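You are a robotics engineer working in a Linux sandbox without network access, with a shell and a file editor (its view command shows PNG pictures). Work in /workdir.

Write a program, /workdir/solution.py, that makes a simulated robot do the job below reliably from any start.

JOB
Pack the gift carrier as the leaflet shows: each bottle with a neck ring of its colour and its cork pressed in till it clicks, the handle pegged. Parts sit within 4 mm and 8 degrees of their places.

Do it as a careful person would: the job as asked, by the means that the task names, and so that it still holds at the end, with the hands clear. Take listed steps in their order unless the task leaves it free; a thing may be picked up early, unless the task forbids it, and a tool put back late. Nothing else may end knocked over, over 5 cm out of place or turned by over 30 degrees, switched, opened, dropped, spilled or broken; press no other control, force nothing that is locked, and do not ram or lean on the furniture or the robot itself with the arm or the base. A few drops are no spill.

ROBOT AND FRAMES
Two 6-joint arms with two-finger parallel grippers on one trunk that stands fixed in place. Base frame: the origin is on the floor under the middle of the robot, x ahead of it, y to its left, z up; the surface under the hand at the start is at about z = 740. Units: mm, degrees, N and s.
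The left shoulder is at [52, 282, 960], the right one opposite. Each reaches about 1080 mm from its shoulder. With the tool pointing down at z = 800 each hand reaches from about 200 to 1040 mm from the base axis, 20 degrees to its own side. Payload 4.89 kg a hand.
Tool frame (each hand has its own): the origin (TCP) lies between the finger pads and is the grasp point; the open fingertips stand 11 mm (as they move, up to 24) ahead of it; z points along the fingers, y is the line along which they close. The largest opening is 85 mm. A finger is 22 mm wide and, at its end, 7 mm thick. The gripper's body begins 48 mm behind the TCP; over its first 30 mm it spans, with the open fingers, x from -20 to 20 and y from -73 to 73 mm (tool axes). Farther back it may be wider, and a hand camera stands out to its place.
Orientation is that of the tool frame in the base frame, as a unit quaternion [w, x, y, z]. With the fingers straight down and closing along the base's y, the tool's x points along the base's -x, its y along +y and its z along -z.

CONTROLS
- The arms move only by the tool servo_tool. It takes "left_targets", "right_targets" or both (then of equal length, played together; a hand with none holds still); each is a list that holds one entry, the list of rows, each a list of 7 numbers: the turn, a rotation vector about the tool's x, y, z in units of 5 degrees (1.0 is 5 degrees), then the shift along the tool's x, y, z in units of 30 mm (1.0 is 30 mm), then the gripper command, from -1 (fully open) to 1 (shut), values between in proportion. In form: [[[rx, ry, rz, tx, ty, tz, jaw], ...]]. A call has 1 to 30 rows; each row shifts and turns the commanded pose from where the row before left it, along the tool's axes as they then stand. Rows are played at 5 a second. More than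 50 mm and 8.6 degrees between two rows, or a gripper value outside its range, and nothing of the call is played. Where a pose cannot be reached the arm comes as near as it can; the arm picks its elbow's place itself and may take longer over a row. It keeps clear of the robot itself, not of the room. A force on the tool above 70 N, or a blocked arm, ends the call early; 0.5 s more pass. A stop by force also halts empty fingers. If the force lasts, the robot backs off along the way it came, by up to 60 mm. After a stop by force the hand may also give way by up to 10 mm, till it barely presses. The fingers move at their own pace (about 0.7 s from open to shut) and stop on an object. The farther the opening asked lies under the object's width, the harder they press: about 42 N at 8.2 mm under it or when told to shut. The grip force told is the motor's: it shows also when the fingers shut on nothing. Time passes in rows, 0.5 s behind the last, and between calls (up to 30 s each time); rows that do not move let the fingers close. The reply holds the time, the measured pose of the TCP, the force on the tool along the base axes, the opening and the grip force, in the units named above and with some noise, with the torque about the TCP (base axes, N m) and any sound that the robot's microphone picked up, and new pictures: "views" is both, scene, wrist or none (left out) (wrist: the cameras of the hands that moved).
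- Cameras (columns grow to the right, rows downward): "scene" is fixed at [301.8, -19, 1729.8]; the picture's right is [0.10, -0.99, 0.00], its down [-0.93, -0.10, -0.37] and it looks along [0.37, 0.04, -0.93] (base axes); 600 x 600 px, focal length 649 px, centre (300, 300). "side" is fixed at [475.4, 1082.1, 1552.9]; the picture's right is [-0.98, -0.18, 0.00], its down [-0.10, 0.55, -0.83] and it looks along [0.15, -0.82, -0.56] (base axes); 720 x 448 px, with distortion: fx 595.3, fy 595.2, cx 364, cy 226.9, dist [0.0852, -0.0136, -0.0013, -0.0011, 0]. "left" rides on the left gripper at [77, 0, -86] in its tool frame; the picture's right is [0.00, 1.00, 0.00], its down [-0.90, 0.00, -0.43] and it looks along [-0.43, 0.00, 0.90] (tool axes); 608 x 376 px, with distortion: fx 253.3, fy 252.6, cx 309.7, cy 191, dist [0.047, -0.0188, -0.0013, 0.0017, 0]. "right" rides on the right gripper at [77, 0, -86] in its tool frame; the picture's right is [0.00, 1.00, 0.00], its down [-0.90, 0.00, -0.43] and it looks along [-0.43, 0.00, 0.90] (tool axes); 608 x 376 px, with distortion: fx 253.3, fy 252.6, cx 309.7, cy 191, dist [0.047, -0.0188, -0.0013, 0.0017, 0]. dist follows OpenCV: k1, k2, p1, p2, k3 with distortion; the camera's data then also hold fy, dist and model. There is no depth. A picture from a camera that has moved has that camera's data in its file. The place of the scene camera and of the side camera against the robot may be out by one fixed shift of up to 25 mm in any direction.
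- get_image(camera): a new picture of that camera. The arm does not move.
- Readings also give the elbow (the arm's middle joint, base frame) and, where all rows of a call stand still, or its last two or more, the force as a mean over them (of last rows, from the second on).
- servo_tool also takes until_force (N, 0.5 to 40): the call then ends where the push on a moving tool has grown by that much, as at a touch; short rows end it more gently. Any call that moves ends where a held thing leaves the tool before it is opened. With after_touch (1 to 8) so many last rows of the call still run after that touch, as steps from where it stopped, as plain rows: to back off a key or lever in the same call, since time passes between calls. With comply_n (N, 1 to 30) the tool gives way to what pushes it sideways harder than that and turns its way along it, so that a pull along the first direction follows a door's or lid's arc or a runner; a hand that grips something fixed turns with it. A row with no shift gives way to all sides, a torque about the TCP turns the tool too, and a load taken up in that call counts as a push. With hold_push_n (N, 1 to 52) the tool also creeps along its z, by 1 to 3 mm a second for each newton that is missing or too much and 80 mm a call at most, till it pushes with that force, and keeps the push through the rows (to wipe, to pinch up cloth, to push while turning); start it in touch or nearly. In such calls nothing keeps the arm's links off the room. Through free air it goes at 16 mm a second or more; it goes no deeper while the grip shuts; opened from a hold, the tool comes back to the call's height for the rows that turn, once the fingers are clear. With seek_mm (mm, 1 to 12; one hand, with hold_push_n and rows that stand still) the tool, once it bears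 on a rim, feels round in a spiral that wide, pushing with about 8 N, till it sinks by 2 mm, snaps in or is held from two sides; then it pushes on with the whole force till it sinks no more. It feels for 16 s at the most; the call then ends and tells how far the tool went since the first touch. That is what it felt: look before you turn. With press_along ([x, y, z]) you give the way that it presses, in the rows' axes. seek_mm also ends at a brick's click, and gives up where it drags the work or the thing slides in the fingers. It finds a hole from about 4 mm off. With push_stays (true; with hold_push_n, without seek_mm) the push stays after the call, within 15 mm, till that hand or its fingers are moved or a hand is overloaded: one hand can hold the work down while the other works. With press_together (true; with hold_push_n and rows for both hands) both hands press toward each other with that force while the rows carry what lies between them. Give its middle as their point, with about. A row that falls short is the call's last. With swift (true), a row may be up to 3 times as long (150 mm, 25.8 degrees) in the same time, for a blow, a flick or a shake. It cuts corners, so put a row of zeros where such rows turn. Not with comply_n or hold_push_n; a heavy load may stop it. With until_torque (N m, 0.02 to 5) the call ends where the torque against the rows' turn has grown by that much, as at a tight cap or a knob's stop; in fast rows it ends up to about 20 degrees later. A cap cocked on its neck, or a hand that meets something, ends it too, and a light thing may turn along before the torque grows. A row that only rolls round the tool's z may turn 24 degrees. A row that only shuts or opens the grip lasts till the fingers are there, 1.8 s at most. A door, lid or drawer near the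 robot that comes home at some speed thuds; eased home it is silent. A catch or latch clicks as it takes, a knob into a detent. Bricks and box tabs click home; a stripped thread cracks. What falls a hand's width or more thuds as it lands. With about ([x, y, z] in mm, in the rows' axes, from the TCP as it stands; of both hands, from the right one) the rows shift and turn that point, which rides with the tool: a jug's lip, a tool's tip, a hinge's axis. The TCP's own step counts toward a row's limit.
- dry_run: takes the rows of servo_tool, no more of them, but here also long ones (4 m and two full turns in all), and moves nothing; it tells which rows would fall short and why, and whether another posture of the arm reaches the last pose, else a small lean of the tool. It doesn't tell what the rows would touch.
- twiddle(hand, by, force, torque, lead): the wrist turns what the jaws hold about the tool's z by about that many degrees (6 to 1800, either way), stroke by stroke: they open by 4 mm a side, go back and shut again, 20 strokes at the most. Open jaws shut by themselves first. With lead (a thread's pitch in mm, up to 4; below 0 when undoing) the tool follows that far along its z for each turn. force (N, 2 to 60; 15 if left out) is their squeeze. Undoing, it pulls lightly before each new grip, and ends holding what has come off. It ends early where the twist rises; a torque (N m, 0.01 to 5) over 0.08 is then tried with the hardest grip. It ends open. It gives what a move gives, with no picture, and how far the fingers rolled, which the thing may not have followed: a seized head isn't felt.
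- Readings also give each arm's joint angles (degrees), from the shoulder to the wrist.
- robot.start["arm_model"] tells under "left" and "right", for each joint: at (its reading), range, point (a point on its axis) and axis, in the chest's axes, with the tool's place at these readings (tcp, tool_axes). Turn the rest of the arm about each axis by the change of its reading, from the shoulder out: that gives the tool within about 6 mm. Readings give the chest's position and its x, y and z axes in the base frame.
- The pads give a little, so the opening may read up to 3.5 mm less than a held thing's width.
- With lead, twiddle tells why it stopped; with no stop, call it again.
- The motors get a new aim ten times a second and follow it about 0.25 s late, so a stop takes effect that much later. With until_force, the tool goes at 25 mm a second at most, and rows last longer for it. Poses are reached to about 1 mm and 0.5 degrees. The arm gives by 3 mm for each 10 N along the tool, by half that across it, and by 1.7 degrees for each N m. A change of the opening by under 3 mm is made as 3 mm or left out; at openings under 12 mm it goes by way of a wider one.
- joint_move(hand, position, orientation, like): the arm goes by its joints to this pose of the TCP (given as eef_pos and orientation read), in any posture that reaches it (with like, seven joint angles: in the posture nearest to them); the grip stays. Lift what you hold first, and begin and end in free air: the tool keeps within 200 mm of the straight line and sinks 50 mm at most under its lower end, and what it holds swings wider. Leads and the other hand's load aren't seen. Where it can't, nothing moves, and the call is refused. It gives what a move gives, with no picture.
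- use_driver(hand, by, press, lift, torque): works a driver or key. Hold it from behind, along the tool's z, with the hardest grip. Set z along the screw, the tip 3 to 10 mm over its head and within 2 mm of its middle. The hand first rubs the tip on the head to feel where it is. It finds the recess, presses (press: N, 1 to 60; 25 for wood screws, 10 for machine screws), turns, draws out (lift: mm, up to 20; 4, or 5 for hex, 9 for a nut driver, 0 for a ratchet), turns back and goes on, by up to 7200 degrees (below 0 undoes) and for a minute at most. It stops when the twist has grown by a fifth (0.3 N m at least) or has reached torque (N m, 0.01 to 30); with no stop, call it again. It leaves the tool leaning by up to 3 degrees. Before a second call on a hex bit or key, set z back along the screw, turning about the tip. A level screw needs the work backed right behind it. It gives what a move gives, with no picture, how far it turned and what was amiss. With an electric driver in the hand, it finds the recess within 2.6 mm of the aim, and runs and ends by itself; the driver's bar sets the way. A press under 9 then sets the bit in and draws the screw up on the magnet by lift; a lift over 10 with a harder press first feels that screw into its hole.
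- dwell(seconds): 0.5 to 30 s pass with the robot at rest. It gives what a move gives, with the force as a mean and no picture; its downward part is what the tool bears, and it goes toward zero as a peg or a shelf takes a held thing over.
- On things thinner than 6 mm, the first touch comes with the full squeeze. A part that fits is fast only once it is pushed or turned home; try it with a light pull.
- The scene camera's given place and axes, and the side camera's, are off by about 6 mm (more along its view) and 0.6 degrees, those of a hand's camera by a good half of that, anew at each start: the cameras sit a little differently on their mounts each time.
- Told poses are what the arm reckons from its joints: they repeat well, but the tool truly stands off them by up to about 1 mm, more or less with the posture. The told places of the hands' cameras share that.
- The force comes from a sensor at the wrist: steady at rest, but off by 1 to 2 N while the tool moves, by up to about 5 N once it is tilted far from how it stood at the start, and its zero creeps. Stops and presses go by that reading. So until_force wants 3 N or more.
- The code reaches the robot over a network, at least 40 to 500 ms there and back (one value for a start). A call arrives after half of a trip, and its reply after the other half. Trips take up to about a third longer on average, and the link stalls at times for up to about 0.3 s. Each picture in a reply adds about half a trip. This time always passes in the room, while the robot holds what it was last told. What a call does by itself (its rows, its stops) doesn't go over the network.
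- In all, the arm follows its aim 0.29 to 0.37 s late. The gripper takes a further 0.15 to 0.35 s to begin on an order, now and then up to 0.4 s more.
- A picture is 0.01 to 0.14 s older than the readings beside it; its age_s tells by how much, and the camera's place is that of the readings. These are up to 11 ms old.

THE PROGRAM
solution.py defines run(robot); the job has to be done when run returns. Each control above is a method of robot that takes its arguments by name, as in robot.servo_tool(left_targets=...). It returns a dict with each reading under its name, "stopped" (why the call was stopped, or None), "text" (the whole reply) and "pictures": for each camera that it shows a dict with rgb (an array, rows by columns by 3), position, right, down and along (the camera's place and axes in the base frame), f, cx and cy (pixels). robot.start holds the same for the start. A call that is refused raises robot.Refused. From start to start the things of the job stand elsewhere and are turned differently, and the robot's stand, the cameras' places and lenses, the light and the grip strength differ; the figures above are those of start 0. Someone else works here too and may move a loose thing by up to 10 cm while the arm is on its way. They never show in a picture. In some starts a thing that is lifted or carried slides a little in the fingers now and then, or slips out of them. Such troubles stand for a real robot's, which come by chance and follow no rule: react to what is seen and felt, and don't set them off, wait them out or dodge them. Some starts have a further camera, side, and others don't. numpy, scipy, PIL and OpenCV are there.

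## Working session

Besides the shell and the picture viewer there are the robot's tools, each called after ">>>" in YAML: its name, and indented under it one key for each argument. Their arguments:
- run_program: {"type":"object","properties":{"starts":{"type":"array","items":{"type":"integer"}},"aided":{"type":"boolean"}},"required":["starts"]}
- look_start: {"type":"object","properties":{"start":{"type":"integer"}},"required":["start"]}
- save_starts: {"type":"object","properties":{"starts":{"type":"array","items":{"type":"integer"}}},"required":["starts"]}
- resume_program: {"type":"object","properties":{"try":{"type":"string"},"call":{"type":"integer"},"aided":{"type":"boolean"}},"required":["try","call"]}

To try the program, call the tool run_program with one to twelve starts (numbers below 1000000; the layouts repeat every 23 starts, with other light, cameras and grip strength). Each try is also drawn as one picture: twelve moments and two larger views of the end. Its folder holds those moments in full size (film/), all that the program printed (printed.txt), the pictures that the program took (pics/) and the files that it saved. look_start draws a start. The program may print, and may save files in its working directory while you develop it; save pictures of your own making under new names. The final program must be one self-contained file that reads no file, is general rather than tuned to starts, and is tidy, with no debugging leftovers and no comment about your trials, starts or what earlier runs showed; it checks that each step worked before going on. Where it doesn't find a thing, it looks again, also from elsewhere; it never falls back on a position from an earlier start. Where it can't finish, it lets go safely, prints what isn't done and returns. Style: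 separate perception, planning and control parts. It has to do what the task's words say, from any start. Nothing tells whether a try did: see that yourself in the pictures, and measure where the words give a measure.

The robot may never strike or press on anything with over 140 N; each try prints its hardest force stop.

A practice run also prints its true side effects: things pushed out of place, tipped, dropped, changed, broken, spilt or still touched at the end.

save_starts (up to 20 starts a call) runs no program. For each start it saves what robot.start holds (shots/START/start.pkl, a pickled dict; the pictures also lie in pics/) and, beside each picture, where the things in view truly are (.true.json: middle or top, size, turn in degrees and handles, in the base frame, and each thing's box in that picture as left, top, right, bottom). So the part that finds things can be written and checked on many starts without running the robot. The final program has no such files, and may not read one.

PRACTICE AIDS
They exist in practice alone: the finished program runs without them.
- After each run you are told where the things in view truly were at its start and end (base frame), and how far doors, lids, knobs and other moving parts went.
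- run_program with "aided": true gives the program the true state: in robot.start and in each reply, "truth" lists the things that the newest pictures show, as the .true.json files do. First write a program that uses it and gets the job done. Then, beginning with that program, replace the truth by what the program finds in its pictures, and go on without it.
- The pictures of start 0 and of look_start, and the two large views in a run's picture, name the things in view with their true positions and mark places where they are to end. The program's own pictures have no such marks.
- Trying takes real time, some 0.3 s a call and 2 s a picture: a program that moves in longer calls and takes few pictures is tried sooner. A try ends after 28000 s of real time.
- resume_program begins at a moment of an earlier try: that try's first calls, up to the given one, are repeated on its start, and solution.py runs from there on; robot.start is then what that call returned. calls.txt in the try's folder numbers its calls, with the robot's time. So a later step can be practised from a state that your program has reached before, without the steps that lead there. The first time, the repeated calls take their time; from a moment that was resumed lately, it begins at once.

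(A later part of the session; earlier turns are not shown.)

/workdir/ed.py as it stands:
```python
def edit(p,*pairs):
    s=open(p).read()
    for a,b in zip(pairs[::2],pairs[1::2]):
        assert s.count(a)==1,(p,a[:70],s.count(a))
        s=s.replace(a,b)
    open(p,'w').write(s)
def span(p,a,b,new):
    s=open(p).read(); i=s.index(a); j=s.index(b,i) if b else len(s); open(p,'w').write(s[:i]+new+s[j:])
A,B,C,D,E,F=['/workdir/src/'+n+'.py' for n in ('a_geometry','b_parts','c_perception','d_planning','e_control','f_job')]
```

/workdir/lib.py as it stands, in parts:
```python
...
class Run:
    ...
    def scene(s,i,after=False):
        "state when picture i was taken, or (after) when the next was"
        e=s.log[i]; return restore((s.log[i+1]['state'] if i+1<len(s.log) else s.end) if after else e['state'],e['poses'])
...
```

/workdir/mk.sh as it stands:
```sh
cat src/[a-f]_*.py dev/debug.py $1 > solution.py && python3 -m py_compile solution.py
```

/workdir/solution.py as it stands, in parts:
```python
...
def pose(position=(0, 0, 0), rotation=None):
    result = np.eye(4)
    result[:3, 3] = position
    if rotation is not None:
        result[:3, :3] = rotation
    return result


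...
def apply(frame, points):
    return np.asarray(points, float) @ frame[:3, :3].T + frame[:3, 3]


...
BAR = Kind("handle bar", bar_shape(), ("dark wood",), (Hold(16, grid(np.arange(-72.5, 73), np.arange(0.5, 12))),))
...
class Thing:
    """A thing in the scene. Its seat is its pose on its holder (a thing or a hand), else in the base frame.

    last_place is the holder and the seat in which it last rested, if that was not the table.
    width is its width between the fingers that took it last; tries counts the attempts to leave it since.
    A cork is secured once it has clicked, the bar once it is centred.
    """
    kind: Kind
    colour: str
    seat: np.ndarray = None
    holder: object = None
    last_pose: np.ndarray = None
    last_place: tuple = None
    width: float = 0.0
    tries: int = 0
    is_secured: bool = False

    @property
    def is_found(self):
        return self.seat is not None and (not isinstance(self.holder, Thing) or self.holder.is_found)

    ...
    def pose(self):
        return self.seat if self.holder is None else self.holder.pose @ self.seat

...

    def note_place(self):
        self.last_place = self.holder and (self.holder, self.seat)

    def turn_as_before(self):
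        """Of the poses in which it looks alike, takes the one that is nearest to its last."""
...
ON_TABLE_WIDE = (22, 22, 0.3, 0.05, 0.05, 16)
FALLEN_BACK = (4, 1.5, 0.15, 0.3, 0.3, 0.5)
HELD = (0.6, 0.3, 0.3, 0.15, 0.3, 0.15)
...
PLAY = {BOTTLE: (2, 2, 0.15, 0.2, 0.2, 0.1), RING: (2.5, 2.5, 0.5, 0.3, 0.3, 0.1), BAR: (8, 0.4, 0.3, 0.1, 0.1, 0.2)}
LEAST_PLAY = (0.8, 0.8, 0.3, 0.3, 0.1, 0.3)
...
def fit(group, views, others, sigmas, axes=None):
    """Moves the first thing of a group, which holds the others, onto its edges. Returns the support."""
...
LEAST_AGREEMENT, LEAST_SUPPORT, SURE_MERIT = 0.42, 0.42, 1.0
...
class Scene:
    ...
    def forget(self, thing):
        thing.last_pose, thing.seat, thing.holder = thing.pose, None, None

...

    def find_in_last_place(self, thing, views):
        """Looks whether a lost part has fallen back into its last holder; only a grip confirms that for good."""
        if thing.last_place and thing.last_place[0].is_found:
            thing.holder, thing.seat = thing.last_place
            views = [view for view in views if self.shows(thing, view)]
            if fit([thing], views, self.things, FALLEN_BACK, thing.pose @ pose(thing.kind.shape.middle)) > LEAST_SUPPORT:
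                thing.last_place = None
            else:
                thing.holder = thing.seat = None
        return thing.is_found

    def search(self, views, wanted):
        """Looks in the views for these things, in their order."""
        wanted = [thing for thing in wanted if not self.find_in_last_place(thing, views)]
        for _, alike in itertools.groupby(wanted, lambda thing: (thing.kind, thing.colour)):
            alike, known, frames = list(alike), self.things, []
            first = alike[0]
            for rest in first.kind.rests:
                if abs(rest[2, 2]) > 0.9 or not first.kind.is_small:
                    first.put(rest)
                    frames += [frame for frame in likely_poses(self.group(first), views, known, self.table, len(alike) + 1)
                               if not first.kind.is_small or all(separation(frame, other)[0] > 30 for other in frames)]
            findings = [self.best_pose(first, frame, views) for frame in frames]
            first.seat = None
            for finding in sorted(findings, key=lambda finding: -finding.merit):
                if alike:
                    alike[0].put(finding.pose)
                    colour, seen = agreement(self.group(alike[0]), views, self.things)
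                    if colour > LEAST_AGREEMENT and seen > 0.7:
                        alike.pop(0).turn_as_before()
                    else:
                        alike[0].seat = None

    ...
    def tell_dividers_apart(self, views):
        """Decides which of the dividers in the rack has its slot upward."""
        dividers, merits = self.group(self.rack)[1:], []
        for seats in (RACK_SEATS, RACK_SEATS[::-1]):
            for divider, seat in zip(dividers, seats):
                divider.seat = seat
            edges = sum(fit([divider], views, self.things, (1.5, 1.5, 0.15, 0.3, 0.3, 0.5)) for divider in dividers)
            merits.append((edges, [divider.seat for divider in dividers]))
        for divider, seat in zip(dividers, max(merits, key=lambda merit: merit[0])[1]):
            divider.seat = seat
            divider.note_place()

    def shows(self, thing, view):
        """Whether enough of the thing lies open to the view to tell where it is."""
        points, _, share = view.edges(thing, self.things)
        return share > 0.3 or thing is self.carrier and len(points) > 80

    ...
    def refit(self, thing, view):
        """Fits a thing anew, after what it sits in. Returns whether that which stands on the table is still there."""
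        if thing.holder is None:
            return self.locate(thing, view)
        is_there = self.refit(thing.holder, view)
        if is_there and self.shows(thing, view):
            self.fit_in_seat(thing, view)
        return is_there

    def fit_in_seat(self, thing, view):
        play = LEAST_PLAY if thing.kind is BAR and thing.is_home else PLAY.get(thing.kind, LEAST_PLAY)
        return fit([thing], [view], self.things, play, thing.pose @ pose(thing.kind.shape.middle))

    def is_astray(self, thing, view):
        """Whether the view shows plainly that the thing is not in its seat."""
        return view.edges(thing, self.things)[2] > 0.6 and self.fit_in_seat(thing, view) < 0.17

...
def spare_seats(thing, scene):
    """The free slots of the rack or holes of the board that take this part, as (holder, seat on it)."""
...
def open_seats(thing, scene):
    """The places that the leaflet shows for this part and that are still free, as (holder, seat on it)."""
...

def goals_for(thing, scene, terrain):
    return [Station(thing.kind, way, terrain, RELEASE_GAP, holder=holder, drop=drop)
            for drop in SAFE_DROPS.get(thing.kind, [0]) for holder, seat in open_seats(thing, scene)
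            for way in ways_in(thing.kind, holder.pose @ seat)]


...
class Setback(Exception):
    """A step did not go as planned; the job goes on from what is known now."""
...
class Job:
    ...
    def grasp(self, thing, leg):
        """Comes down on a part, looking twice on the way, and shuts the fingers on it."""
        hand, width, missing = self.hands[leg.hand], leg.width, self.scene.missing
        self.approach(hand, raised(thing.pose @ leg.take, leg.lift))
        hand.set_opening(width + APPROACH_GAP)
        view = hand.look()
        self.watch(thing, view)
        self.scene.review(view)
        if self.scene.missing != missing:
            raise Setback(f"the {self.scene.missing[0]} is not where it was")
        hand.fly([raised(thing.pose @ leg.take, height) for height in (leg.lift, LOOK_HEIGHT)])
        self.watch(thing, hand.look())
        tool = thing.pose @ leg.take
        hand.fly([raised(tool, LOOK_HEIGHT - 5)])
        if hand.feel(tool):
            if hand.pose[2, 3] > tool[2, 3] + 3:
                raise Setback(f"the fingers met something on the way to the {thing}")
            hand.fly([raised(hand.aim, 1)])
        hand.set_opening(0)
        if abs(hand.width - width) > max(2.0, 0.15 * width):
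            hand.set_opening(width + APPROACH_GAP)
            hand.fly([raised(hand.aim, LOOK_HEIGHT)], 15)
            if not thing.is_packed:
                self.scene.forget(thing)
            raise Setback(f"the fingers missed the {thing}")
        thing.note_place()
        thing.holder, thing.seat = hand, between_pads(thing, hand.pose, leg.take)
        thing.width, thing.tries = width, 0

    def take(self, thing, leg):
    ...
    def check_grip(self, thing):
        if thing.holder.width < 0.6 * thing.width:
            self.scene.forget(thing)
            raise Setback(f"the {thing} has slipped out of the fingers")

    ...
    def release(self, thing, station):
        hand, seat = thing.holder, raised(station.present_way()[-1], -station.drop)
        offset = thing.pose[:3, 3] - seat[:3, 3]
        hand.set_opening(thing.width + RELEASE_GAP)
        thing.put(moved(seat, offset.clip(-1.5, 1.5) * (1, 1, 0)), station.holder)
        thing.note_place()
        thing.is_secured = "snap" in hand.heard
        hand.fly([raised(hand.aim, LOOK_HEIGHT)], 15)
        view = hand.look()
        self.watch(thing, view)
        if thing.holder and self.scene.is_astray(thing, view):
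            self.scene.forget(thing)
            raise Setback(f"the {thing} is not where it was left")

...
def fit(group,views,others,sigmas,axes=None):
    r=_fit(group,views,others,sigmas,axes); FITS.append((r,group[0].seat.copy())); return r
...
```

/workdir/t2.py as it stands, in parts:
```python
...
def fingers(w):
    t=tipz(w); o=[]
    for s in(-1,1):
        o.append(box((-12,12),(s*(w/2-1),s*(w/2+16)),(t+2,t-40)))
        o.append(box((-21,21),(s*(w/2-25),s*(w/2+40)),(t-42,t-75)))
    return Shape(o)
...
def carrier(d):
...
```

>>> run_program:
  starts: [62,64,75]
  aided: true

```text
start 62: the program ran to its end; ended at 1419 s after 385 calls; force stops 0; side effects: none; picture: runs/024_start62/film.png
truly, at the start (base frame, mm): bottle carrier middle [844.0, 222.0, 828.0], turned -99.0 degrees; slotted divider middle [815.0, 385.0, 772.0], turned -83.0 degrees; slotted divider middle [858.0, 391.0, 772.0], turned -83.0 degrees; small sloe gin bottle middle [547.0, 262.0, 800.0], turned -139.0 degrees; neck ring middle [633.0, 97.0, 746.0], turned 89.0 degrees; small sloe gin bottle middle [956.0, 327.0, 800.0], turned -166.0 degrees; neck ring middle [680.0, 195.0, 746.0], turned 136.0 degrees; small elderflower bottle middle [978.0, 180.0, 800.0], turned -178.0 degrees; neck ring middle [692.0, -20.0, 746.0], turned -159.0 degrees; small elderflower bottle middle [622.0, 445.0, 800.0], turned 144.0 degrees; neck ring middle [745.0, 345.0, 746.0], turned 5.0 degrees; handle bar middle [964.0, -25.0, 746.0], turned 153.0 degrees; brass peg middle [911.0, 126.0, 754.0], turned 165.0 degrees; brass peg middle [726.0, 25.0, 754.0], turned -75.0 degrees; cork stopper middle [716.0, 124.0, 753.0], turned -180.0 degrees; cork stopper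 middle [954.0, 110.0, 753.0], turned 40.0 degrees
truly, at the end (base frame, mm): bottle carrier middle [845.0, 224.0, 828.0], turned -99.0 degrees; slotted divider middle [845.0, 224.0, 774.0], turned -99.0 degrees; slotted divider middle [820.0, 387.0, 793.0], turned 7.0 degrees; small sloe gin bottle middle [547.0, 262.0, 800.0], turned -139.0 degrees; neck ring middle [633.0, 97.0, 746.0], turned 89.0 degrees; small sloe gin bottle middle [956.0, 327.0, 800.0], turned -166.0 degrees; neck ring middle [680.0, 195.0, 746.0], turned 136.0 degrees; small elderflower bottle middle [978.0, 180.0, 800.0], turned -178.0 degrees; neck ring middle [692.0, -20.0, 746.0], turned -159.0 degrees; small elderflower bottle middle [622.0, 445.0, 800.0], turned 144.0 degrees; neck ring middle [745.0, 345.0, 746.0], turned 5.0 degrees; handle bar middle [964.0, -25.0, 746.0], turned 153.0 degrees; brass peg middle [911.0, 126.0, 754.0], turned 165.0 degrees; brass peg middle [726.0, 25.0, 754.0], turned -75.0 degrees; cork stopper middle [716.0, 124.0, 753.0], turned -180.0 degrees; cork stopper middle [954.0, 110.0, 753.0], turned 40.0 degrees
[77] Setback: dropped for the test. [77] slot-down divider has slipped out of the fingers. [108] slot-down divider met something on the way to its place. [114] slot-down divider has slipped out of the fingers. [127] slot-down divider is not where it was. [190] slot-down divider cannot be found. [254] slot-down divider cannot be found. [318] slot-down divider cannot be found. [384] slot-down divider cannot be found. RuntimeError('too many setbacks') | packed 1 home 1

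start 64: the program ran to its end; ended at 422 s after 147 calls; force stops 0; side effects: none; picture: runs/024_start64/film.png
truly, at the start (base frame, mm): 
truly, at the end (base frame, mm): bottle carrier middle [825.0, 228.0, 828.0], turned -93.0 degrees; slotted divider middle [825.0, 228.0, 774.0], turned -93.0 degrees; slotted divider middle [825.0, 228.0, 774.0], turned -3.0 degrees; small sloe gin bottle middle [1002.0, 479.0, 800.0], turned -12.0 degrees; neck ring middle [715.0, -52.0, 746.0], turned 132.0 degrees; small sloe gin bottle middle [561.0, 260.0, 800.0], turned -171.0 degrees; neck ring middle [873.0, 392.0, 746.0], turned 130.0 degrees; small elderflower bottle middle [927.0, 285.0, 800.0], turned 54.0 degrees; neck ring middle [1008.0, -127.0, 746.0], turned -165.0 degrees; small elderflower bottle middle [924.0, 203.0, 800.0], turned -7.0 degrees; neck ring middle [731.0, 181.0, 746.0], turned -68.0 degrees; handle bar middle [936.0, -8.0, 746.0], turned -94.0 degrees; brass peg middle [596.0, -94.0, 754.0], turned 10.0 degrees; brass peg middle [716.0, 123.0, 754.0], turned -1.0 degrees; cork stopper middle [637.0, -112.0, 753.0], turned -83.0 degrees; cork stopper middle [668.0, 13.0, 753.0], turned 5.0 degrees
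[78] Setback: dropped for the test. [78] slot-down divider has slipped out of the fingers. | packed 2 home 2

start 75: the program ran to its end; ended at 452 s after 166 calls; force stops 0; side effects: none; picture: runs/024_start75/film.png
truly, at the start (base frame, mm): bottle carrier middle [795.0, 5.0, 828.0], turned -89.0 degrees; slotted divider middle [639.0, 178.0, 772.0], turned -106.0 degrees; slotted divider middle [681.0, 166.0, 772.0], turned -106.0 degrees; small sloe gin bottle middle [677.0, 289.0, 800.0], turned 26.0 degrees; neck ring middle [864.0, 114.0, 746.0], turned 123.0 degrees; small sloe gin bottle middle [908.0, -34.0, 800.0], turned -180.0 degrees; neck ring middle [605.0, -165.0, 746.0], turned -180.0 degrees; small elderflower bottle middle [670.0, 31.0, 800.0], turned -83.0 degrees; neck ring middle [937.0, -102.0, 746.0], turned -20.0 degrees; small elderflower bottle middle [812.0, 179.0, 800.0], turned -71.0 degrees; neck ring middle [940.0, -258.0, 746.0], turned 156.0 degrees; handle bar middle [861.0, -197.0, 746.0], turned -79.0 degrees; brass peg middle [618.0, -5.0, 754.0], turned 10.0 degrees; brass peg middle [926.0, -172.0, 754.0], turned -19.0 degrees; cork stopper middle [560.0, 42.0, 753.0], turned -1.0 degrees; cork stopper middle [627.0, -242.0, 753.0], turned 20.0 degrees
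truly, at the end (base frame, mm): bottle carrier middle [797.0, 5.0, 828.0], turned -89.0 degrees; slotted divider middle [797.0, 5.0, 774.0], turned 91.0 degrees; slotted divider middle [797.0, 6.0, 774.0], turned 1.0 degrees; small sloe gin bottle middle [677.0, 289.0, 800.0], turned 26.0 degrees; neck ring middle [864.0, 114.0, 746.0], turned 123.0 degrees; small sloe gin bottle middle [908.0, -34.0, 800.0], turned -180.0 degrees; neck ring middle [605.0, -165.0, 746.0], turned -180.0 degrees; small elderflower bottle middle [670.0, 31.0, 800.0], turned -83.0 degrees; neck ring middle [937.0, -102.0, 746.0], turned -20.0 degrees; small elderflower bottle middle [812.0, 179.0, 800.0], turned -71.0 degrees; neck ring middle [940.0, -258.0, 746.0], turned 156.0 degrees; handle bar middle [861.0, -197.0, 746.0], turned -79.0 degrees; brass peg middle [618.0, -5.0, 754.0], turned 10.0 degrees; brass peg middle [926.0, -172.0, 754.0], turned -19.0 degrees; cork stopper middle [560.0, 42.0, 753.0], turned -1.0 degrees; cork stopper middle [627.0, -242.0, 753.0], turned 20.0 degrees
[77] Setback: dropped for the test. [77] slot-down divider has slipped out of the fingers. [93] slot-down divider is not where it was. | packed 2 home 2
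```

```bash
cd /workdir; sed -n '/dropped for/,$p' runs/024_start62/log.txt | cut -c1-200 | head -44; echo; sed -n '/dropped for/,$p' runs/024_start75/log.txt | cut -c1-200 | head -9;  echo; head -32 runs/024_start75/log.txt | cut -c1-200
```

```text
>>> Setback: dropped for the test.
>>> Setback: the slot-down divider has slipped out of the fingers.
  search 3 [('slot-down divider', [568.0, -90.0, 742.0], np.float64(0.0))]
TAKE slot-down divider [542.  -94.2 742.2] call 87 t259 left c10.4 +30/-81>-60/8 tip [26.5 -5.1 26. ]
    v27 slot-down divider ok [ 0.1 -0.4  0.  -0.   0.  -0.1] e0.74 c0.94 ERR[-0.2  0.2  0.2] tilt 90/90.0
    v28 slot-down divider ok [ 0.2  0.1  0.1 -0.  -0.   0.1] e0.82 c0.96 ERR[0.  0.3 0.3] tilt 90/90.0
    feel 94 free [-0.5  0.9 -0. ] F [-0.6 -1.8  2.9] M [  30 -130  -20]
    open 0 51.9 grip 42.8 F [-0.7 -1.7  3. ]
    v29 aside  e0.77 [ 0.2  0.  -0.3] e0.77 [ 0.3 -0.  -0.4] ERR[-0.2  0.1 -0.2] tilt 90/90.0
  LEAVE [818.1 358.8 793.3] on rack call 102
    v31 hand  [-0.1 -0.2  0.1  0.  -0.  -0. ] e0.74 alt 0.74 [-0.2  0.2  0.2] w 51.9 F [ 1.   0.8 -0.5] ERR[ 0.5 -0.3 -0.1] tilt 90/90.0
    v31 rack ok [0. 0. 0. 0. 0. 0.] unseen 
      ! 108 stopped in row 4 (left hand): the held thing left the tool; the commanded pose is now the measured one |  
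    feel 108 HIT [-0.6 -0.1 -0. ] F [ 1.1  1.3 -0.2] M [-300  -30   10]
>>> Setback: the slot-down divider met something on the way to its place.
>>> Setback: the slot-down divider has slipped out of the fingers.
  search 3 [('slot-down divider', [924.0, 471.0, 742.0], np.float64(0.0))]
TAKE slot-down divider [939.9 450.8 742.5] call 124 t373 left c14.5 +45/-141>-45/8 tip [21.8 -6.7 26. ]
    v37 slot-down divider GONE [0. 0. 0. 0. 0. 0.] e0.05 c0.00 
>>> Setback: the slot-down divider is not where it was.
  search 3 ['slot-down divider']
  search 6 ['slot-down divider']
  search 9 ['slot-down divider']
  search 12 ['slot-down divider']
  search 14 ['slot-down divider']
  search 3 ['slot-down divider']
  search 6 ['slot-down divider']
  search 9 ['slot-down divider']
  search 12 ['slot-down divider']
  search 14 ['slot-down divider']
>>> Setback: the slot-down divider cannot be found.
  search 3 ['slot-down divider']
  search 6 ['slot-down divider']
  search 9 ['slot-down divider']
  search 12 ['slot-down divider']
  search 14 ['slot-down divider']
  search 3 ['slot-down divider']
  search 6 ['slot-down divider']
  search 9 ['slot-down divider']
  search 12 ['slot-down divider']
  search 14 ['slot-down divider']
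>>> Setback: the slot-down divider cannot be found.
  search 3 ['slot-down divider']
  search 6 ['slot-down divider']

>>> Setback: dropped for the test.
>>> Setback: the slot-down divider has slipped out of the fingers.
  search 3 [('slot-down divider', [509.0, -128.0, 742.0], np.float64(0.0))]
TAKE slot-down divider [ 484.9 -117.3  742.2] call 87 t229 right c9.9 -30/-114>+60/165 tip [26.5  5.1 26. ]
    v27 slot-down divider ok [ 0.7 -0.3  0.   0.  -0.  -0.2] e0.87 c0.94 ERR[ 0.4 -0.1  0.2] tilt 90/90.0
    v28 slot-down divider GONE [0. 0. 0. 0. 0. 0.] e0.11 c-0.12 
>>> Setback: the slot-down divider is not where it was.
  search 3 [('slot-down divider', [450.0, -134.0, 742.0], np.float64(-0.0))]
TAKE slot-down divider [ 425.8 -123.3  742.2] call 102 t281 right c9.9 -30/-114>+60/165 tip [26.5  5.1 26. ]

  search 14 ['rack', 'red bottle', 'red bottle', 'yellow bottle', 'yellow bottle', 'handle bar', 'red ring', 'red ring', 'yellow ring', 'yellow ring', 'cork', 'cork', 'cork', 'cork', 'peg', 'peg']
  search 14 []
TAKE slot-up divider [638.9 178.1 745.6] call 31 t72 left c3.8 +0/74>+0/-89 tip [-14.1   0.   44.5]
    v14 rack ok [-0.5  0.3  0.1 -0.  -0.   0. ] e0.65 c0.98 
    v14 slot-up divider ok [-0.7  0.2  0.  -0.  -0.1  0.1] e0.75 ERR[-0.8  0.3 -0.4] tilt 0/0.0
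    v15 rack ok [ 0.3 -0.2 -0.   0.   0.  -0. ] e0.61 c0.97 
    v15 slot-up divider ok [ 0.3 -0.4 -0.   0.   0.1 -0.1] e0.68 ERR[-0.5 -0.  -0.4] tilt 0/0.0
    feel 39 free [ 0.5 -0.7  0.3] F [ 1.  -0.2  0. ] M [ 40 140  10]
    open 0 4.8 grip 41.2 F [ 0.6 -0.   0.1]
    v16 aside  e0.71 [-0.1 -1.9 -0.1] e0.74 [-0.  -1.9 -0.3] ERR[-0.  -0.1 -1. ] tilt 1/0.4
  LEAVE [795.6   5.6 747.8] on carrier call 47
    v18 hand  [-0.1  0.   0.  -0.1 -0.   0.1] e0.71 alt 0.80 [-0.3  1.9 -0.6] w 4.8 F [ 0.2  0.6 -0.3] ERR[ 0.1 -0.7 -0.8] tilt 1/0.3
    v18 carrier ok [-0.1 -0.2 -0.1  0.   0.   0.1] e0.71 c0.96 ERR[ 0.5  0.3 -0.3] tilt 0/0.0
    feel 52 free [ 0.2 -0.1  0.7] F [ 0.5  0.1 -0.2] M [10 90 10]
    v19 hand  [-0.2 -0.1  0.  -0.1 -0.   0. ] e0.79 alt 0.86 [-1.2  4.4 -0.4] w 4.8 F [ 0.4  0.2 -0.4] ERR[ 0.  -0.7 -0.4] tilt 1/0.4
    v19 carrier ok [-0.2 -0.  -0.1  0.   0.  -0.1] e0.73 c0.93 ERR[ 0.3  0.3 -0.4] tilt 0/0.0
    feel 55 free [-0.1 -0.1 -0.2] F [-0.2  0.4  0. ] M [-70 -10   0]
    v20 hand unseen
    v20 carrier ok [ 0.   0.2  0.  -0.  -0.  -0. ] e0.79 c0.85 ERR[ 0.4  0.6 -0.3] tilt 0/0.0
    feel 59 HIT [ 0.3 -0.4  2.7] F [0.4 0.5 1.3] M [-80  50   0]
  reached [ 0.3  0.2 -0.3 -0.   0.1 -0. ] F [0.4 0.5 1.3]
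    v21 carrier ok [-0.3 -0.2 -0.2 -0.   0.   0.1] e0.78 c0.85 ERR[ 0.1  0.3 -0.5] tilt 0/0.0
    v21 slot-up divider ok [-0.3 -0.2 -0.2 -0.   0.   0.1] unseen ERR[ 0.3 -1.  -0.5] tilt 0/0.0
TAKE slot-down divider [680.8 166.  745.6] call 62 t172 left c1.8 +10/-106>+10/-179 tip [-28.2   0.   35.5]
    v22 rack ok [-0.5  0.  -0.1 -0.  -0.   0. ] e0.68 c0.99 
    v22 slot-down divider ok [-0.8  0.2 -0.1 -0.  -0.   0.1] e0.58 ERR[-1.   0.2 -0.4] tilt 180/0.2
    v23 rack ok [ 0.3 -0.4 -0.  -0.  -0.   0.6] e0.60 c0.99 
    v23 slot-down divider ok [ 0.3  0.2 -0.  -0.  -0.   0.8] e0.53 ERR[-0.7  0.4 -0.5] tilt 180/0.2
    feel 70 free [ 0.3 -0.8  0.2] F [0.8 0.3 0.3] M [-40 110  20]
    open 0 4.8 grip 40.8 F [0.7 0.2 0.5]
    open 0 0.0 grip 35.5 F [0.5 0.2 0. ]
>>> Setback: dropped for the test.
```

```bash
cd /workdir; cat > /tmp/e.py <<'EOF'
from ed import *
span(C,'    def find_in_last_place(','    def search(','''    def find_in_seat(self, thing, views):
        """Looks whether a part that has slipped out of the fingers sits in the seat that was below it."""
        if thing.seat_below:
            thing.holder, thing.seat = thing.seat_below
            views = [view for view in views if thing.is_found and self.shows(thing, view)]
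            if views and self.fit_in_seat(thing, views, FALLEN) > LEAST_SUPPORT:
                thing.seat_below = None
            else:
                thing.holder = thing.seat = None
        return thing.is_found

''')
edit(C,'''            divider.note_place()
''','','self.find_in_last_place(thing, views)','self.find_in_seat(thing, views)','FALLEN_BACK = (4, 1.5, 0.15,','FALLEN = (4, 1.5, 1.5,',
'''    def fit_in_seat(self, thing, view):
        play = LEAST_PLAY if thing.kind is BAR and thing.is_home else PLAY.get(thing.kind, LEAST_PLAY)
        return fit([thing], [view], self.things, play, thing.pose @ pose(thing.kind.shape.middle))
''','''    def fit_in_seat(self, thing, views, play=None):
        play = play or (LEAST_PLAY if thing.is_secured else PLAY.get(thing.kind, LEAST_PLAY))
        return fit([thing], views, self.things, play, thing.pose @ pose(thing.kind.shape.middle))
''','''            self.fit_in_seat(thing, view)
''','''            self.fit_in_seat(thing, [view])
''','self.fit_in_seat(thing, view) < 0.17','self.fit_in_seat(thing, [view]) < 0.17')
edit(B,'''    def note_place(self):
        self.last_place = self.holder and (self.holder, self.seat)

''','','''    last_place is the holder and the seat in which it last rested, if that was not the table.
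''','''    seat_below is a holder and a seat on it, into which it may have fallen when it slipped out of the fingers.
''','last_place: tuple','seat_below: tuple')
edit(F,'''        thing.note_place()
        thing.is_secured =''','''        thing.is_secured =''','''            thing.note_place()
            self.scene.forget(thing)
            raise Setback(f"the {thing} cannot be reached")''','''            if thing.holder is None:
                self.scene.forget(thing)
            raise Setback(f"the {thing} cannot be reached")''','''        thing.note_place()
''','','''        thing.width, thing.tries = width, 0
''','''        thing.width, thing.tries, thing.seat_below = width, 0, None
''','''< 0.6 * thing.width:
''','''< 0.6 * thing.width:
            thing.seat_below = seat_below(thing, self.scene)
''')
edit(D,'''def goals_for(''','''def seat_below(thing, scene):
    """The free seat, if any, into which a part would drop from where it is, as (holder, seat on it)."""
    for holder, seat in spare_seats(thing, scene) + open_seats(thing, scene):
        frame = holder.pose @ seat
        aside = np.linalg.norm((apply(frame, thing.kind.shape.middle) - thing.middle)[:2])
        if aside < 20 and frame[:3, 2] @ thing.pose[:3, 2] > 0.8:
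            return holder, seat
    return None


def goals_for(''')
EOF
python3 /tmp/e.py; sh mk.sh; grep -n "note_place\|last_place" solution.py
```

```text
(no output)
```

```bash
cd /workdir; python3 - <<'EOF'
from ed import *
edit(D,'''in spare_seats(thing, scene) + open_seats(thing, scene):''','''in spare_seats(thing, scene) + (open_seats(thing, scene) if scene.carrier.is_found else []):''')
EOF
sh mk.sh
```

```text
(no output)
```

>>> run_program:
  starts: [100,101,102,103,104,105,106,107,108,109]

```text
start 100: the program ran to its end; ended at 1451 s after 569 calls; force stops 0; side effects: none; picture: runs/025_start100/film.png
truly, at the start (base frame, mm): bottle carrier middle [807.0, 7.0, 828.0], turned -92.0 degrees; slotted divider middle [646.0, 137.0, 772.0], turned -95.0 degrees; slotted divider middle [690.0, 134.0, 772.0], turned -95.0 degrees; small sloe gin bottle middle [681.0, 2.0, 800.0], turned 59.0 degrees; neck ring middle [773.0, 178.0, 746.0], turned -137.0 degrees; small sloe gin bottle middle [553.0, 114.0, 800.0], turned 75.0 degrees; neck ring middle [941.0, -216.0, 746.0], turned -51.0 degrees; small elderflower bottle middle [617.0, 272.0, 800.0], turned -170.0 degrees; neck ring middle [687.0, -78.0, 746.0], turned 114.0 degrees; small elderflower bottle middle [879.0, 131.0, 800.0], turned 150.0 degrees; neck ring middle [862.0, -218.0, 746.0], turned -89.0 degrees; handle bar middle [976.0, 14.0, 746.0], turned -74.0 degrees; brass peg middle [926.0, -144.0, 754.0], turned -104.0 degrees; brass peg middle [911.0, -40.0, 754.0], turned -137.0 degrees; cork stopper middle [884.0, -94.0, 753.0], turned 23.0 degrees; cork stopper middle [870.0, -168.0, 753.0], turned 36.0 degrees
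truly, at the end (base frame, mm): bottle carrier middle [808.0, 8.0, 828.0], turned -92.0 degrees; slotted divider middle [808.0, 9.0, 774.0], turned -92.0 degrees; slotted divider middle [808.0, 8.0, 774.0], turned 178.0 degrees; small sloe gin bottle middle [782.0, -15.0, 808.0], turned 147.0 degrees; neck ring middle [834.0, 33.0, 844.0], turned -49.0 degrees; small sloe gin bottle middle [833.0, 33.0, 808.0], turned 13.0 degrees; neck ring middle [781.0, -14.0, 844.0], turned -143.0 degrees; small elderflower bottle middle [833.0, -18.0, 808.0], turned -82.0 degrees; neck ring middle [785.0, 34.0, 844.0], turned -177.0 degrees; small elderflower bottle middle [785.0, 35.0, 808.0], turned -92.0 degrees; neck ring middle [832.0, -18.0, 844.0], turned 103.0 degrees; handle bar middle [808.0, 10.0, 898.0], turned -92.0 degrees; brass peg middle [811.0, 75.0, 903.0], turned -78.0 degrees; brass peg middle [806.0, -57.0, 903.0], turned -139.0 degrees; cork stopper middle [782.0, -15.0, 868.0], turned -84.0 degrees; cork stopper middle [833.0, -18.0, 868.0], turned -11.0 degrees
[132] red bottle has slid in the fingers. [254] yellow ring is not where it was. [446] left hand was stopped on its way: stopped in row 10 (left hand): the held thing left the tool; the commanded pose is now the measured one. [446] handle bar has slipped out of the fingers. [552] peg has slid in the fingers. | packed 17 home 17

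start 101: the program ran to its end; ended at 1394 s after 537 calls; force stops 0; side effects: none; picture: runs/025_start101/film.png
truly, at the start (base frame, mm): bottle carrier middle [836.0, 35.0, 828.0], turned -91.0 degrees; slotted divider middle [699.0, 217.0, 772.0], turned -103.0 degrees; slotted divider middle [742.0, 207.0, 772.0], turned -103.0 degrees; small sloe gin bottle middle [867.0, 155.0, 800.0], turned 111.0 degrees; neck ring middle [589.0, -94.0, 746.0], turned -142.0 degrees; small sloe gin bottle middle [730.0, -32.0, 800.0], turned -37.0 degrees; neck ring middle [913.0, -190.0, 746.0], turned -136.0 degrees; small elderflower bottle middle [601.0, 239.0, 800.0], turned 89.0 degrees; neck ring middle [715.0, -286.0, 746.0], turned -6.0 degrees; small elderflower bottle middle [799.0, 339.0, 800.0], turned 72.0 degrees; neck ring middle [741.0, 87.0, 746.0], turned -57.0 degrees; handle bar middle [926.0, 65.0, 746.0], turned 92.0 degrees; brass peg middle [679.0, -171.0, 754.0], turned 79.0 degrees; brass peg middle [991.0, -80.0, 754.0], turned -52.0 degrees; cork stopper middle [757.0, -166.0, 753.0], turned 166.0 degrees; cork stopper middle [1085.0, -162.0, 753.0], turned 160.0 degrees
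truly, at the end (base frame, mm): bottle carrier middle [838.0, 34.0, 828.0], turned -92.0 degrees; slotted divider middle [838.0, 34.0, 774.0], turned -92.0 degrees; slotted divider middle [838.0, 34.0, 774.0], turned 178.0 degrees; small sloe gin bottle middle [812.0, 10.0, 808.0], turned 123.0 degrees; neck ring middle [812.0, 10.0, 844.0], turned 141.0 degrees; small sloe gin bottle middle [866.0, 59.0, 808.0], turned -83.0 degrees; neck ring middle [865.0, 59.0, 844.0], turned -18.0 degrees; small elderflower bottle middle [861.0, 10.0, 808.0], turned 178.0 degrees; neck ring middle [860.0, 9.0, 844.0], turned -22.0 degrees; small elderflower bottle middle [812.0, 61.0, 808.0], turned -110.0 degrees; neck ring middle [812.0, 61.0, 844.0], turned -164.0 degrees; handle bar middle [837.0, 34.0, 898.0], turned 88.0 degrees; brass peg middle [839.0, 99.0, 903.0], turned 32.0 degrees; brass peg middle [835.0, -33.0, 903.0], turned -13.0 degrees; cork stopper middle [861.0, 10.0, 868.0], turned 90.0 degrees; cork stopper middle [866.0, 59.0, 868.0], turned -158.0 degrees
 | packed 17 home 17

start 102: the program ran to its end; ended at 2555 s after 651 calls; force stops 0; side effects: none; picture: runs/025_start102/film.png
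truly, at the start (base frame, mm): bottle carrier middle [892.0, 118.0, 828.0], turned 178.0 degrees; slotted divider middle [736.0, 201.0, 772.0], turned -103.0 degrees; slotted divider middle [779.0, 192.0, 772.0], turned -103.0 degrees; small sloe gin bottle middle [851.0, 14.0, 800.0], turned 107.0 degrees; neck ring middle [667.0, -115.0, 746.0], turned 126.0 degrees; small sloe gin bottle middle [631.0, 67.0, 800.0], turned -58.0 degrees; neck ring middle [762.0, 10.0, 746.0], turned 39.0 degrees; small elderflower bottle middle [960.0, 4.0, 800.0], turned 130.0 degrees; neck ring middle [803.0, -344.0, 746.0], turned 168.0 degrees; small elderflower bottle middle [659.0, 255.0, 800.0], turned -155.0 degrees; neck ring middle [569.0, -183.0, 746.0], turned -142.0 degrees; handle bar middle [922.0, -156.0, 746.0], turned -87.0 degrees; brass peg middle [517.0, -88.0, 754.0], turned 88.0 degrees; brass peg middle [920.0, -49.0, 754.0], turned 16.0 degrees; cork stopper middle [980.0, -120.0, 753.0], turned 67.0 degrees; cork stopper middle [744.0, -108.0, 753.0], turned 120.0 degrees
truly, at the end (base frame, mm): bottle carrier middle [892.0, 118.0, 828.0], turned 178.0 degrees; slotted divider middle [892.0, 118.0, 767.0], turned -47.0 degrees; slotted divider middle [779.0, 192.0, 772.0], turned -102.0 degrees; small sloe gin bottle middle [851.0, 14.0, 800.0], turned 107.0 degrees; neck ring middle [667.0, -115.0, 746.0], turned 126.0 degrees; small sloe gin bottle middle [631.0, 67.0, 800.0], turned -58.0 degrees; neck ring middle [762.0, 10.0, 746.0], turned 39.0 degrees; small elderflower bottle middle [960.0, 4.0, 800.0], turned 130.0 degrees; neck ring middle [803.0, -344.0, 746.0], turned 168.0 degrees; small elderflower bottle middle [659.0, 255.0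, 800.0], turned -155.0 degrees; neck ring middle [569.0, -183.0, 746.0], turned -142.0 degrees; handle bar middle [922.0, -156.0, 746.0], turned -87.0 degrees; brass peg middle [517.0, -88.0, 754.0], turned 88.0 degrees; brass peg middle [920.0, -49.0, 754.0], turned 16.0 degrees; cork stopper middle [980.0, -120.0, 753.0], turned 67.0 degrees; cork stopper middle [744.0, -108.0, 753.0], turned 120.0 degrees
[55] slot-up divider met something on the way to its place. [55] slot-up divider has slipped out of the fingers. [132] slot-up divider cannot be found. [204] slot-up divider cannot be found. [278] slot-up divider cannot be found. [352] slot-up divider cannot be found. [427] slot-up divider cannot be found. [501] slot-up divider cannot be found. [575] slot-up divider cannot be found. [650] slot-up divider cannot be found. RuntimeError('too many setbacks') | packed 0 home 0

start 103: the program ran to its end; ended at 1254 s after 525 calls; force stops 0; side effects: none; picture: runs/025_start103/film.png
truly, at the start (base frame, mm): bottle carrier middle [594.0, 55.0, 828.0], turned -47.0 degrees; slotted divider middle [607.0, 237.0, 772.0], turned -95.0 degrees; slotted divider middle [651.0, 233.0, 772.0], turned -95.0 degrees; small sloe gin bottle middle [422.0, -27.0, 800.0], turned -72.0 degrees; neck ring middle [339.0, -41.0, 746.0], turned 22.0 degrees; small sloe gin bottle middle [749.0, 93.0, 800.0], turned 120.0 degrees; neck ring middle [519.0, 174.0, 746.0], turned -83.0 degrees; small elderflower bottle middle [440.0, 231.0, 800.0], turned -91.0 degrees; neck ring middle [521.0, -124.0, 746.0], turned -147.0 degrees; small elderflower bottle middle [736.0, 316.0, 800.0], turned 108.0 degrees; neck ring middle [382.0, -181.0, 746.0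], turned 142.0 degrees; handle bar middle [715.0, -233.0, 746.0], turned 91.0 degrees; brass peg middle [486.0, 20.0, 754.0], turned -20.0 degrees; brass peg middle [547.0, -276.0, 754.0], turned 128.0 degrees; cork stopper middle [522.0, -226.0, 753.0], turned 139.0 degrees; cork stopper middle [602.0, -279.0, 753.0], turned -74.0 degrees
truly, at the end (base frame, mm): bottle carrier middle [596.0, 55.0, 828.0], turned -47.0 degrees; slotted divider middle [596.0, 55.0, 774.0], turned -47.0 degrees; slotted divider middle [596.0, 55.0, 774.0], turned -137.0 degrees; small sloe gin bottle middle [595.0, 18.0, 808.0], turned -105.0 degrees; neck ring middle [595.0, 18.0, 844.0], turned -70.0 degrees; small sloe gin bottle middle [598.0, 90.0, 808.0], turned 73.0 degrees; neck ring middle [598.0, 90.0, 844.0], turned -100.0 degrees; small elderflower bottle middle [634.0, 54.0, 808.0], turned -153.0 degrees; neck ring middle [634.0, 53.0, 844.0], turned -164.0 degrees; small elderflower bottle middle [560.0, 56.0, 808.0], turned 31.0 degrees; neck ring middle [560.0, 57.0, 844.0], turned 155.0 degrees; handle bar middle [596.0, 55.0, 898.0], turned -47.0 degrees; brass peg middle [641.0, 6.0, 903.0], turned 23.0 degrees; brass peg middle [551.0, 103.0, 903.0], turned 51.0 degrees; cork stopper middle [598.0, 90.0, 868.0], turned 1.0 degrees; cork stopper middle [560.0, 56.0, 868.0], turned 134.0 degrees
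[127] red bottle has slid in the fingers. | packed 17 home 17

start 104: the program ran to its end; ended at 1138 s after 519 calls; force stops 0; side effects: none; picture: runs/025_start104/film.png
truly, at the start (base frame, mm): bottle carrier middle [774.0, 89.0, 828.0], turned -100.0 degrees; slotted divider middle [588.0, 235.0, 772.0], turned -75.0 degrees; slotted divider middle [630.0, 246.0, 772.0], turned -75.0 degrees; small sloe gin bottle middle [776.0, 268.0, 800.0], turned 88.0 degrees; neck ring middle [550.0, -54.0, 746.0], turned -77.0 degrees; small sloe gin bottle middle [795.0, 382.0, 800.0], turned 79.0 degrees; neck ring middle [622.0, -71.0, 746.0], turned -156.0 degrees; small elderflower bottle middle [612.0, 112.0, 800.0], turned 27.0 degrees; neck ring middle [583.0, 40.0, 746.0], turned 39.0 degrees; small elderflower bottle middle [889.0, 82.0, 800.0], turned 39.0 degrees; neck ring middle [471.0, -60.0, 746.0], turned 40.0 degrees; handle bar middle [967.0, -162.0, 746.0], turned -27.0 degrees; brass peg middle [877.0, 7.0, 754.0], turned 178.0 degrees; brass peg middle [642.0, -129.0, 754.0], turned 141.0 degrees; cork stopper middle [499.0, 109.0, 753.0], turned -87.0 degrees; cork stopper middle [693.0, 204.0, 753.0], turned 80.0 degrees
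truly, at the end (base frame, mm): bottle carrier middle [776.0, 91.0, 828.0], turned -99.0 degrees; slotted divider middle [776.0, 91.0, 774.0], turned -99.0 degrees; slotted divider middle [776.0, 91.0, 774.0], turned 171.0 degrees; small sloe gin bottle middle [746.0, 70.0, 808.0], turned 170.0 degrees; neck ring middle [805.0, 112.0, 844.0], turned 124.0 degrees; small sloe gin bottle middle [805.0, 112.0, 808.0], turned 130.0 degrees; neck ring middle [746.0, 71.0, 844.0], turned 76.0 degrees; small elderflower bottle middle [796.0, 63.0, 808.0], turned 108.0 degrees; neck ring middle [754.0, 119.0, 844.0], turned 7.0 degrees; small elderflower bottle middle [754.0, 119.0, 808.0], turned 166.0 degrees; neck ring middle [796.0, 63.0, 844.0], turned 76.0 degrees; handle bar middle [776.0, 90.0, 898.0], turned 81.0 degrees; brass peg middle [765.0, 25.0, 903.0], turned 124.0 degrees; brass peg middle [786.0, 155.0, 903.0], turned 44.0 degrees; cork stopper middle [796.0, 63.0, 868.0], turned -37.0 degrees; cork stopper middle [754.0, 119.0, 868.0], turned -18.0 degrees
[422] handle bar does not go through its slots. | packed 17 home 17

start 105: the program ran to its end; ended at 1590 s after 616 calls; force stops 0; side effects: none; picture: runs/025_start105/film.png
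truly, at the start (base frame, mm): 
truly, at the end (base frame, mm): bottle carrier middle [939.0, 171.0, 828.0], turned -10.0 degrees; slotted divider middle [939.0, 171.0, 774.0], turned -10.0 degrees; slotted divider middle [939.0, 171.0, 774.0], turned 79.0 degrees; small sloe gin bottle middle [960.0, 142.0, 808.0], turned -158.0 degrees; neck ring middle [960.0, 141.0, 844.0], turned 129.0 degrees; small sloe gin bottle middle [919.0, 200.0, 808.0], turned -35.0 degrees; neck ring middle [919.0, 200.0, 844.0], turned 26.0 degrees; small elderflower bottle middle [970.0, 192.0, 808.0], turned -55.0 degrees; neck ring middle [910.0, 151.0, 844.0], turned -173.0 degrees; small elderflower bottle middle [909.0, 151.0, 808.0], turned -176.0 degrees; neck ring middle [970.0, 191.0, 844.0], turned 63.0 degrees; handle bar middle [939.0, 171.0, 898.0], turned 170.0 degrees; brass peg middle [874.0, 183.0, 903.0], turned -159.0 degrees; brass peg middle [1004.0, 159.0, 903.0], turned 92.0 degrees; cork stopper middle [919.0, 200.0, 868.0], turned 114.0 degrees; cork stopper middle [909.0, 151.0, 868.0], turned -92.0 degrees
[83] slot-down divider has slid in the fingers. [164] yellow bottle has slid in the fingers. [200] yellow bottle has slid in the fingers. [360] left hand was stopped on its way: stopped in row 7 (left hand): the held thing left the tool; the commanded pose is now the measured one. [360] cork has slipped out of the fingers. [441] cork is not where it was. [457] cork has moved. [463] cork has moved. | packed 17 home 17

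start 106: the program ran to its end; ended at 1158 s after 460 calls; force stops 0; side effects: none; picture: runs/025_start106/film.png
truly, at the start (base frame, mm): 
truly, at the end (base frame, mm): bottle carrier middle [765.0, 51.0, 828.0], turned 137.0 degrees; slotted divider middle [765.0, 51.0, 774.0], turned 137.0 degrees; slotted divider middle [766.0, 51.0, 774.0], turned -133.0 degrees; small sloe gin bottle middle [768.0, 14.0, 808.0], turned -166.0 degrees; neck ring middle [765.0, 87.0, 844.0], turned 155.0 degrees; small sloe gin bottle middle [765.0, 86.0, 808.0], turned -60.0 degrees; neck ring middle [768.0, 14.0, 844.0], turned -174.0 degrees; small elderflower bottle middle [731.0, 49.0, 808.0], turned 94.0 degrees; neck ring middle [731.0, 49.0, 844.0], turned 24.0 degrees; small elderflower bottle middle [802.0, 52.0, 808.0], turned 75.0 degrees; neck ring middle [802.0, 52.0, 844.0], turned 32.0 degrees; handle bar middle [905.0, 24.0, 746.0], turned -75.0 degrees; brass peg middle [595.0, -22.0, 754.0], turned -172.0 degrees; brass peg middle [949.0, -228.0, 754.0], turned 127.0 degrees; cork stopper middle [768.0, 14.0, 868.0], turned -178.0 degrees; cork stopper middle [704.0, -133.0, 750.0], turned 36.0 degrees
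[188] red ring is not where it was. [253] left hand was stopped on its way: stopped in row 20 (left hand): the held thing left the tool; the commanded pose is now the measured one. [253] yellow ring has slipped out of the fingers. [349] right hand was stopped on its way: stopped in row 30 (right hand): the held thing left the tool; the commanded pose is now the measured one. [349] cork has slipped out of the fingers. [426] cork cannot be reached. [438] cork cannot be reached. [445] cork cannot b | packed 13 home 13

start 107: the program ran to its end; ended at 1205 s after 516 calls; force stops 0; side effects: none; picture: runs/025_start107/film.png
truly, at the start (base frame, mm): 
truly, at the end (base frame, mm): bottle carrier middle [828.0, 108.0, 828.0], turned -81.0 degrees; slotted divider middle [828.0, 108.0, 774.0], turned -81.0 degrees; slotted divider middle [828.0, 108.0, 774.0], turned -171.0 degrees; small sloe gin bottle middle [847.0, 138.0, 808.0], turned 144.0 degrees; neck ring middle [808.0, 80.0, 844.0], turned -167.0 degrees; small sloe gin bottle middle [808.0, 80.0, 808.0], turned -175.0 degrees; neck ring middle [847.0, 138.0, 844.0], turned 113.0 degrees; small elderflower bottle middle [858.0, 86.0, 808.0], turned 72.0 degrees; neck ring middle [799.0, 131.0, 844.0], turned -118.0 degrees; small elderflower bottle middle [798.0, 130.0, 808.0], turned 134.0 degrees; neck ring middle [859.0, 86.0, 844.0], turned -119.0 degrees; handle bar middle [829.0, 108.0, 898.0], turned 99.0 degrees; brass peg middle [839.0, 43.0, 903.0], turned -78.0 degrees; brass peg middle [819.0, 173.0, 903.0], turned -94.0 degrees; cork stopper middle [858.0, 86.0, 868.0], turned 76.0 degrees; cork stopper middle [798.0, 130.0, 868.0], turned 113.0 degrees
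 | packed 17 home 17

start 108: the program ran to its end; ended at 1181 s after 508 calls; force stops 0; side effects: none; picture: runs/025_start108/film.png
truly, at the start (base frame, mm): bottle carrier middle [844.0, 222.0, 828.0], turned -99.0 degrees; slotted divider middle [815.0, 385.0, 772.0], turned -83.0 degrees; slotted divider middle [858.0, 391.0, 772.0], turned -83.0 degrees; small sloe gin bottle middle [547.0, 262.0, 800.0], turned -139.0 degrees; neck ring middle [633.0, 96.0, 746.0], turned 89.0 degrees; small sloe gin bottle middle [956.0, 327.0, 800.0], turned -166.0 degrees; neck ring middle [680.0, 195.0, 746.0], turned 136.0 degrees; small elderflower bottle middle [978.0, 180.0, 800.0], turned -178.0 degrees; neck ring middle [692.0, -20.0, 746.0], turned -159.0 degrees; small elderflower bottle middle [622.0, 445.0, 800.0], turned 144.0 degrees; neck ring middle [745.0, 345.0, 746.0], turned 5.0 degrees; handle bar middle [964.0, -25.0, 746.0], turned 153.0 degrees; brass peg middle [911.0, 126.0, 754.0], turned 165.0 degrees; brass peg middle [726.0, 25.0, 754.0], turned -75.0 degrees; cork stopper middle [716.0, 123.0, 753.0], turned -180.0 degrees; cork stopper middle [954.0, 110.0, 753.0], turned 40.0 degrees
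truly, at the end (base frame, mm): bottle carrier middle [842.0, 223.0, 828.0], turned -99.0 degrees; slotted divider middle [842.0, 223.0, 774.0], turned 81.0 degrees; slotted divider middle [842.0, 223.0, 774.0], turned -9.0 degrees; small sloe gin bottle middle [871.0, 244.0, 808.0], turned -28.0 degrees; neck ring middle [815.0, 201.0, 844.0], turned -175.0 degrees; small sloe gin bottle middle [814.0, 202.0, 808.0], turned 126.0 degrees; neck ring middle [871.0, 244.0, 844.0], turned -158.0 degrees; small elderflower bottle middle [821.0, 252.0, 808.0], turned -52.0 degrees; neck ring middle [863.0, 194.0, 844.0], turned 42.0 degrees; small elderflower bottle middle [863.0, 194.0, 808.0], turned -150.0 degrees; neck ring middle [821.0, 252.0, 844.0], turned 41.0 degrees; handle bar middle [842.0, 224.0, 898.0], turned -99.0 degrees; brass peg middle [852.0, 289.0, 903.0], turned -53.0 degrees; brass peg middle [832.0, 159.0, 903.0], turned 36.0 degrees; cork stopper middle [871.0, 244.0, 868.0], turned 66.0 degrees; cork stopper middle [814.0, 202.0, 868.0], turned 31.0 degrees
 | packed 17 home 17

start 109: the program ran to its end; ended at 1410 s after 560 calls; force stops 0; side effects: none; picture: runs/025_start109/film.png
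truly, at the start (base frame, mm): 
truly, at the end (base frame, mm): bottle carrier middle [724.0, 159.0, 828.0], turned -84.0 degrees; slotted divider middle [724.0, 159.0, 774.0], turned -84.0 degrees; slotted divider middle [725.0, 159.0, 774.0], turned 6.0 degrees; small sloe gin bottle middle [702.0, 131.0, 808.0], turned -143.0 degrees; neck ring middle [748.0, 185.0, 844.0], turned 110.0 degrees; small sloe gin bottle middle [748.0, 185.0, 808.0], turned 20.0 degrees; neck ring middle [702.0, 130.0, 844.0], turned 19.0 degrees; small elderflower bottle middle [697.0, 182.0, 808.0], turned -6.0 degrees; neck ring middle [698.0, 182.0, 844.0], turned -98.0 degrees; small elderflower bottle middle [753.0, 136.0, 808.0], turned 75.0 degrees; neck ring middle [753.0, 136.0, 844.0], turned 90.0 degrees; handle bar middle [725.0, 158.0, 898.0], turned -84.0 degrees; brass peg middle [731.0, 93.0, 903.0], turned -135.0 degrees; brass peg middle [719.0, 224.0, 903.0], turned 53.0 degrees; cork stopper middle [697.0, 182.0, 868.0], turned 15.0 degrees; cork stopper middle [702.0, 131.0, 868.0], turned 101.0 degrees
[277] cork is not where it was. | packed 17 home 17
```

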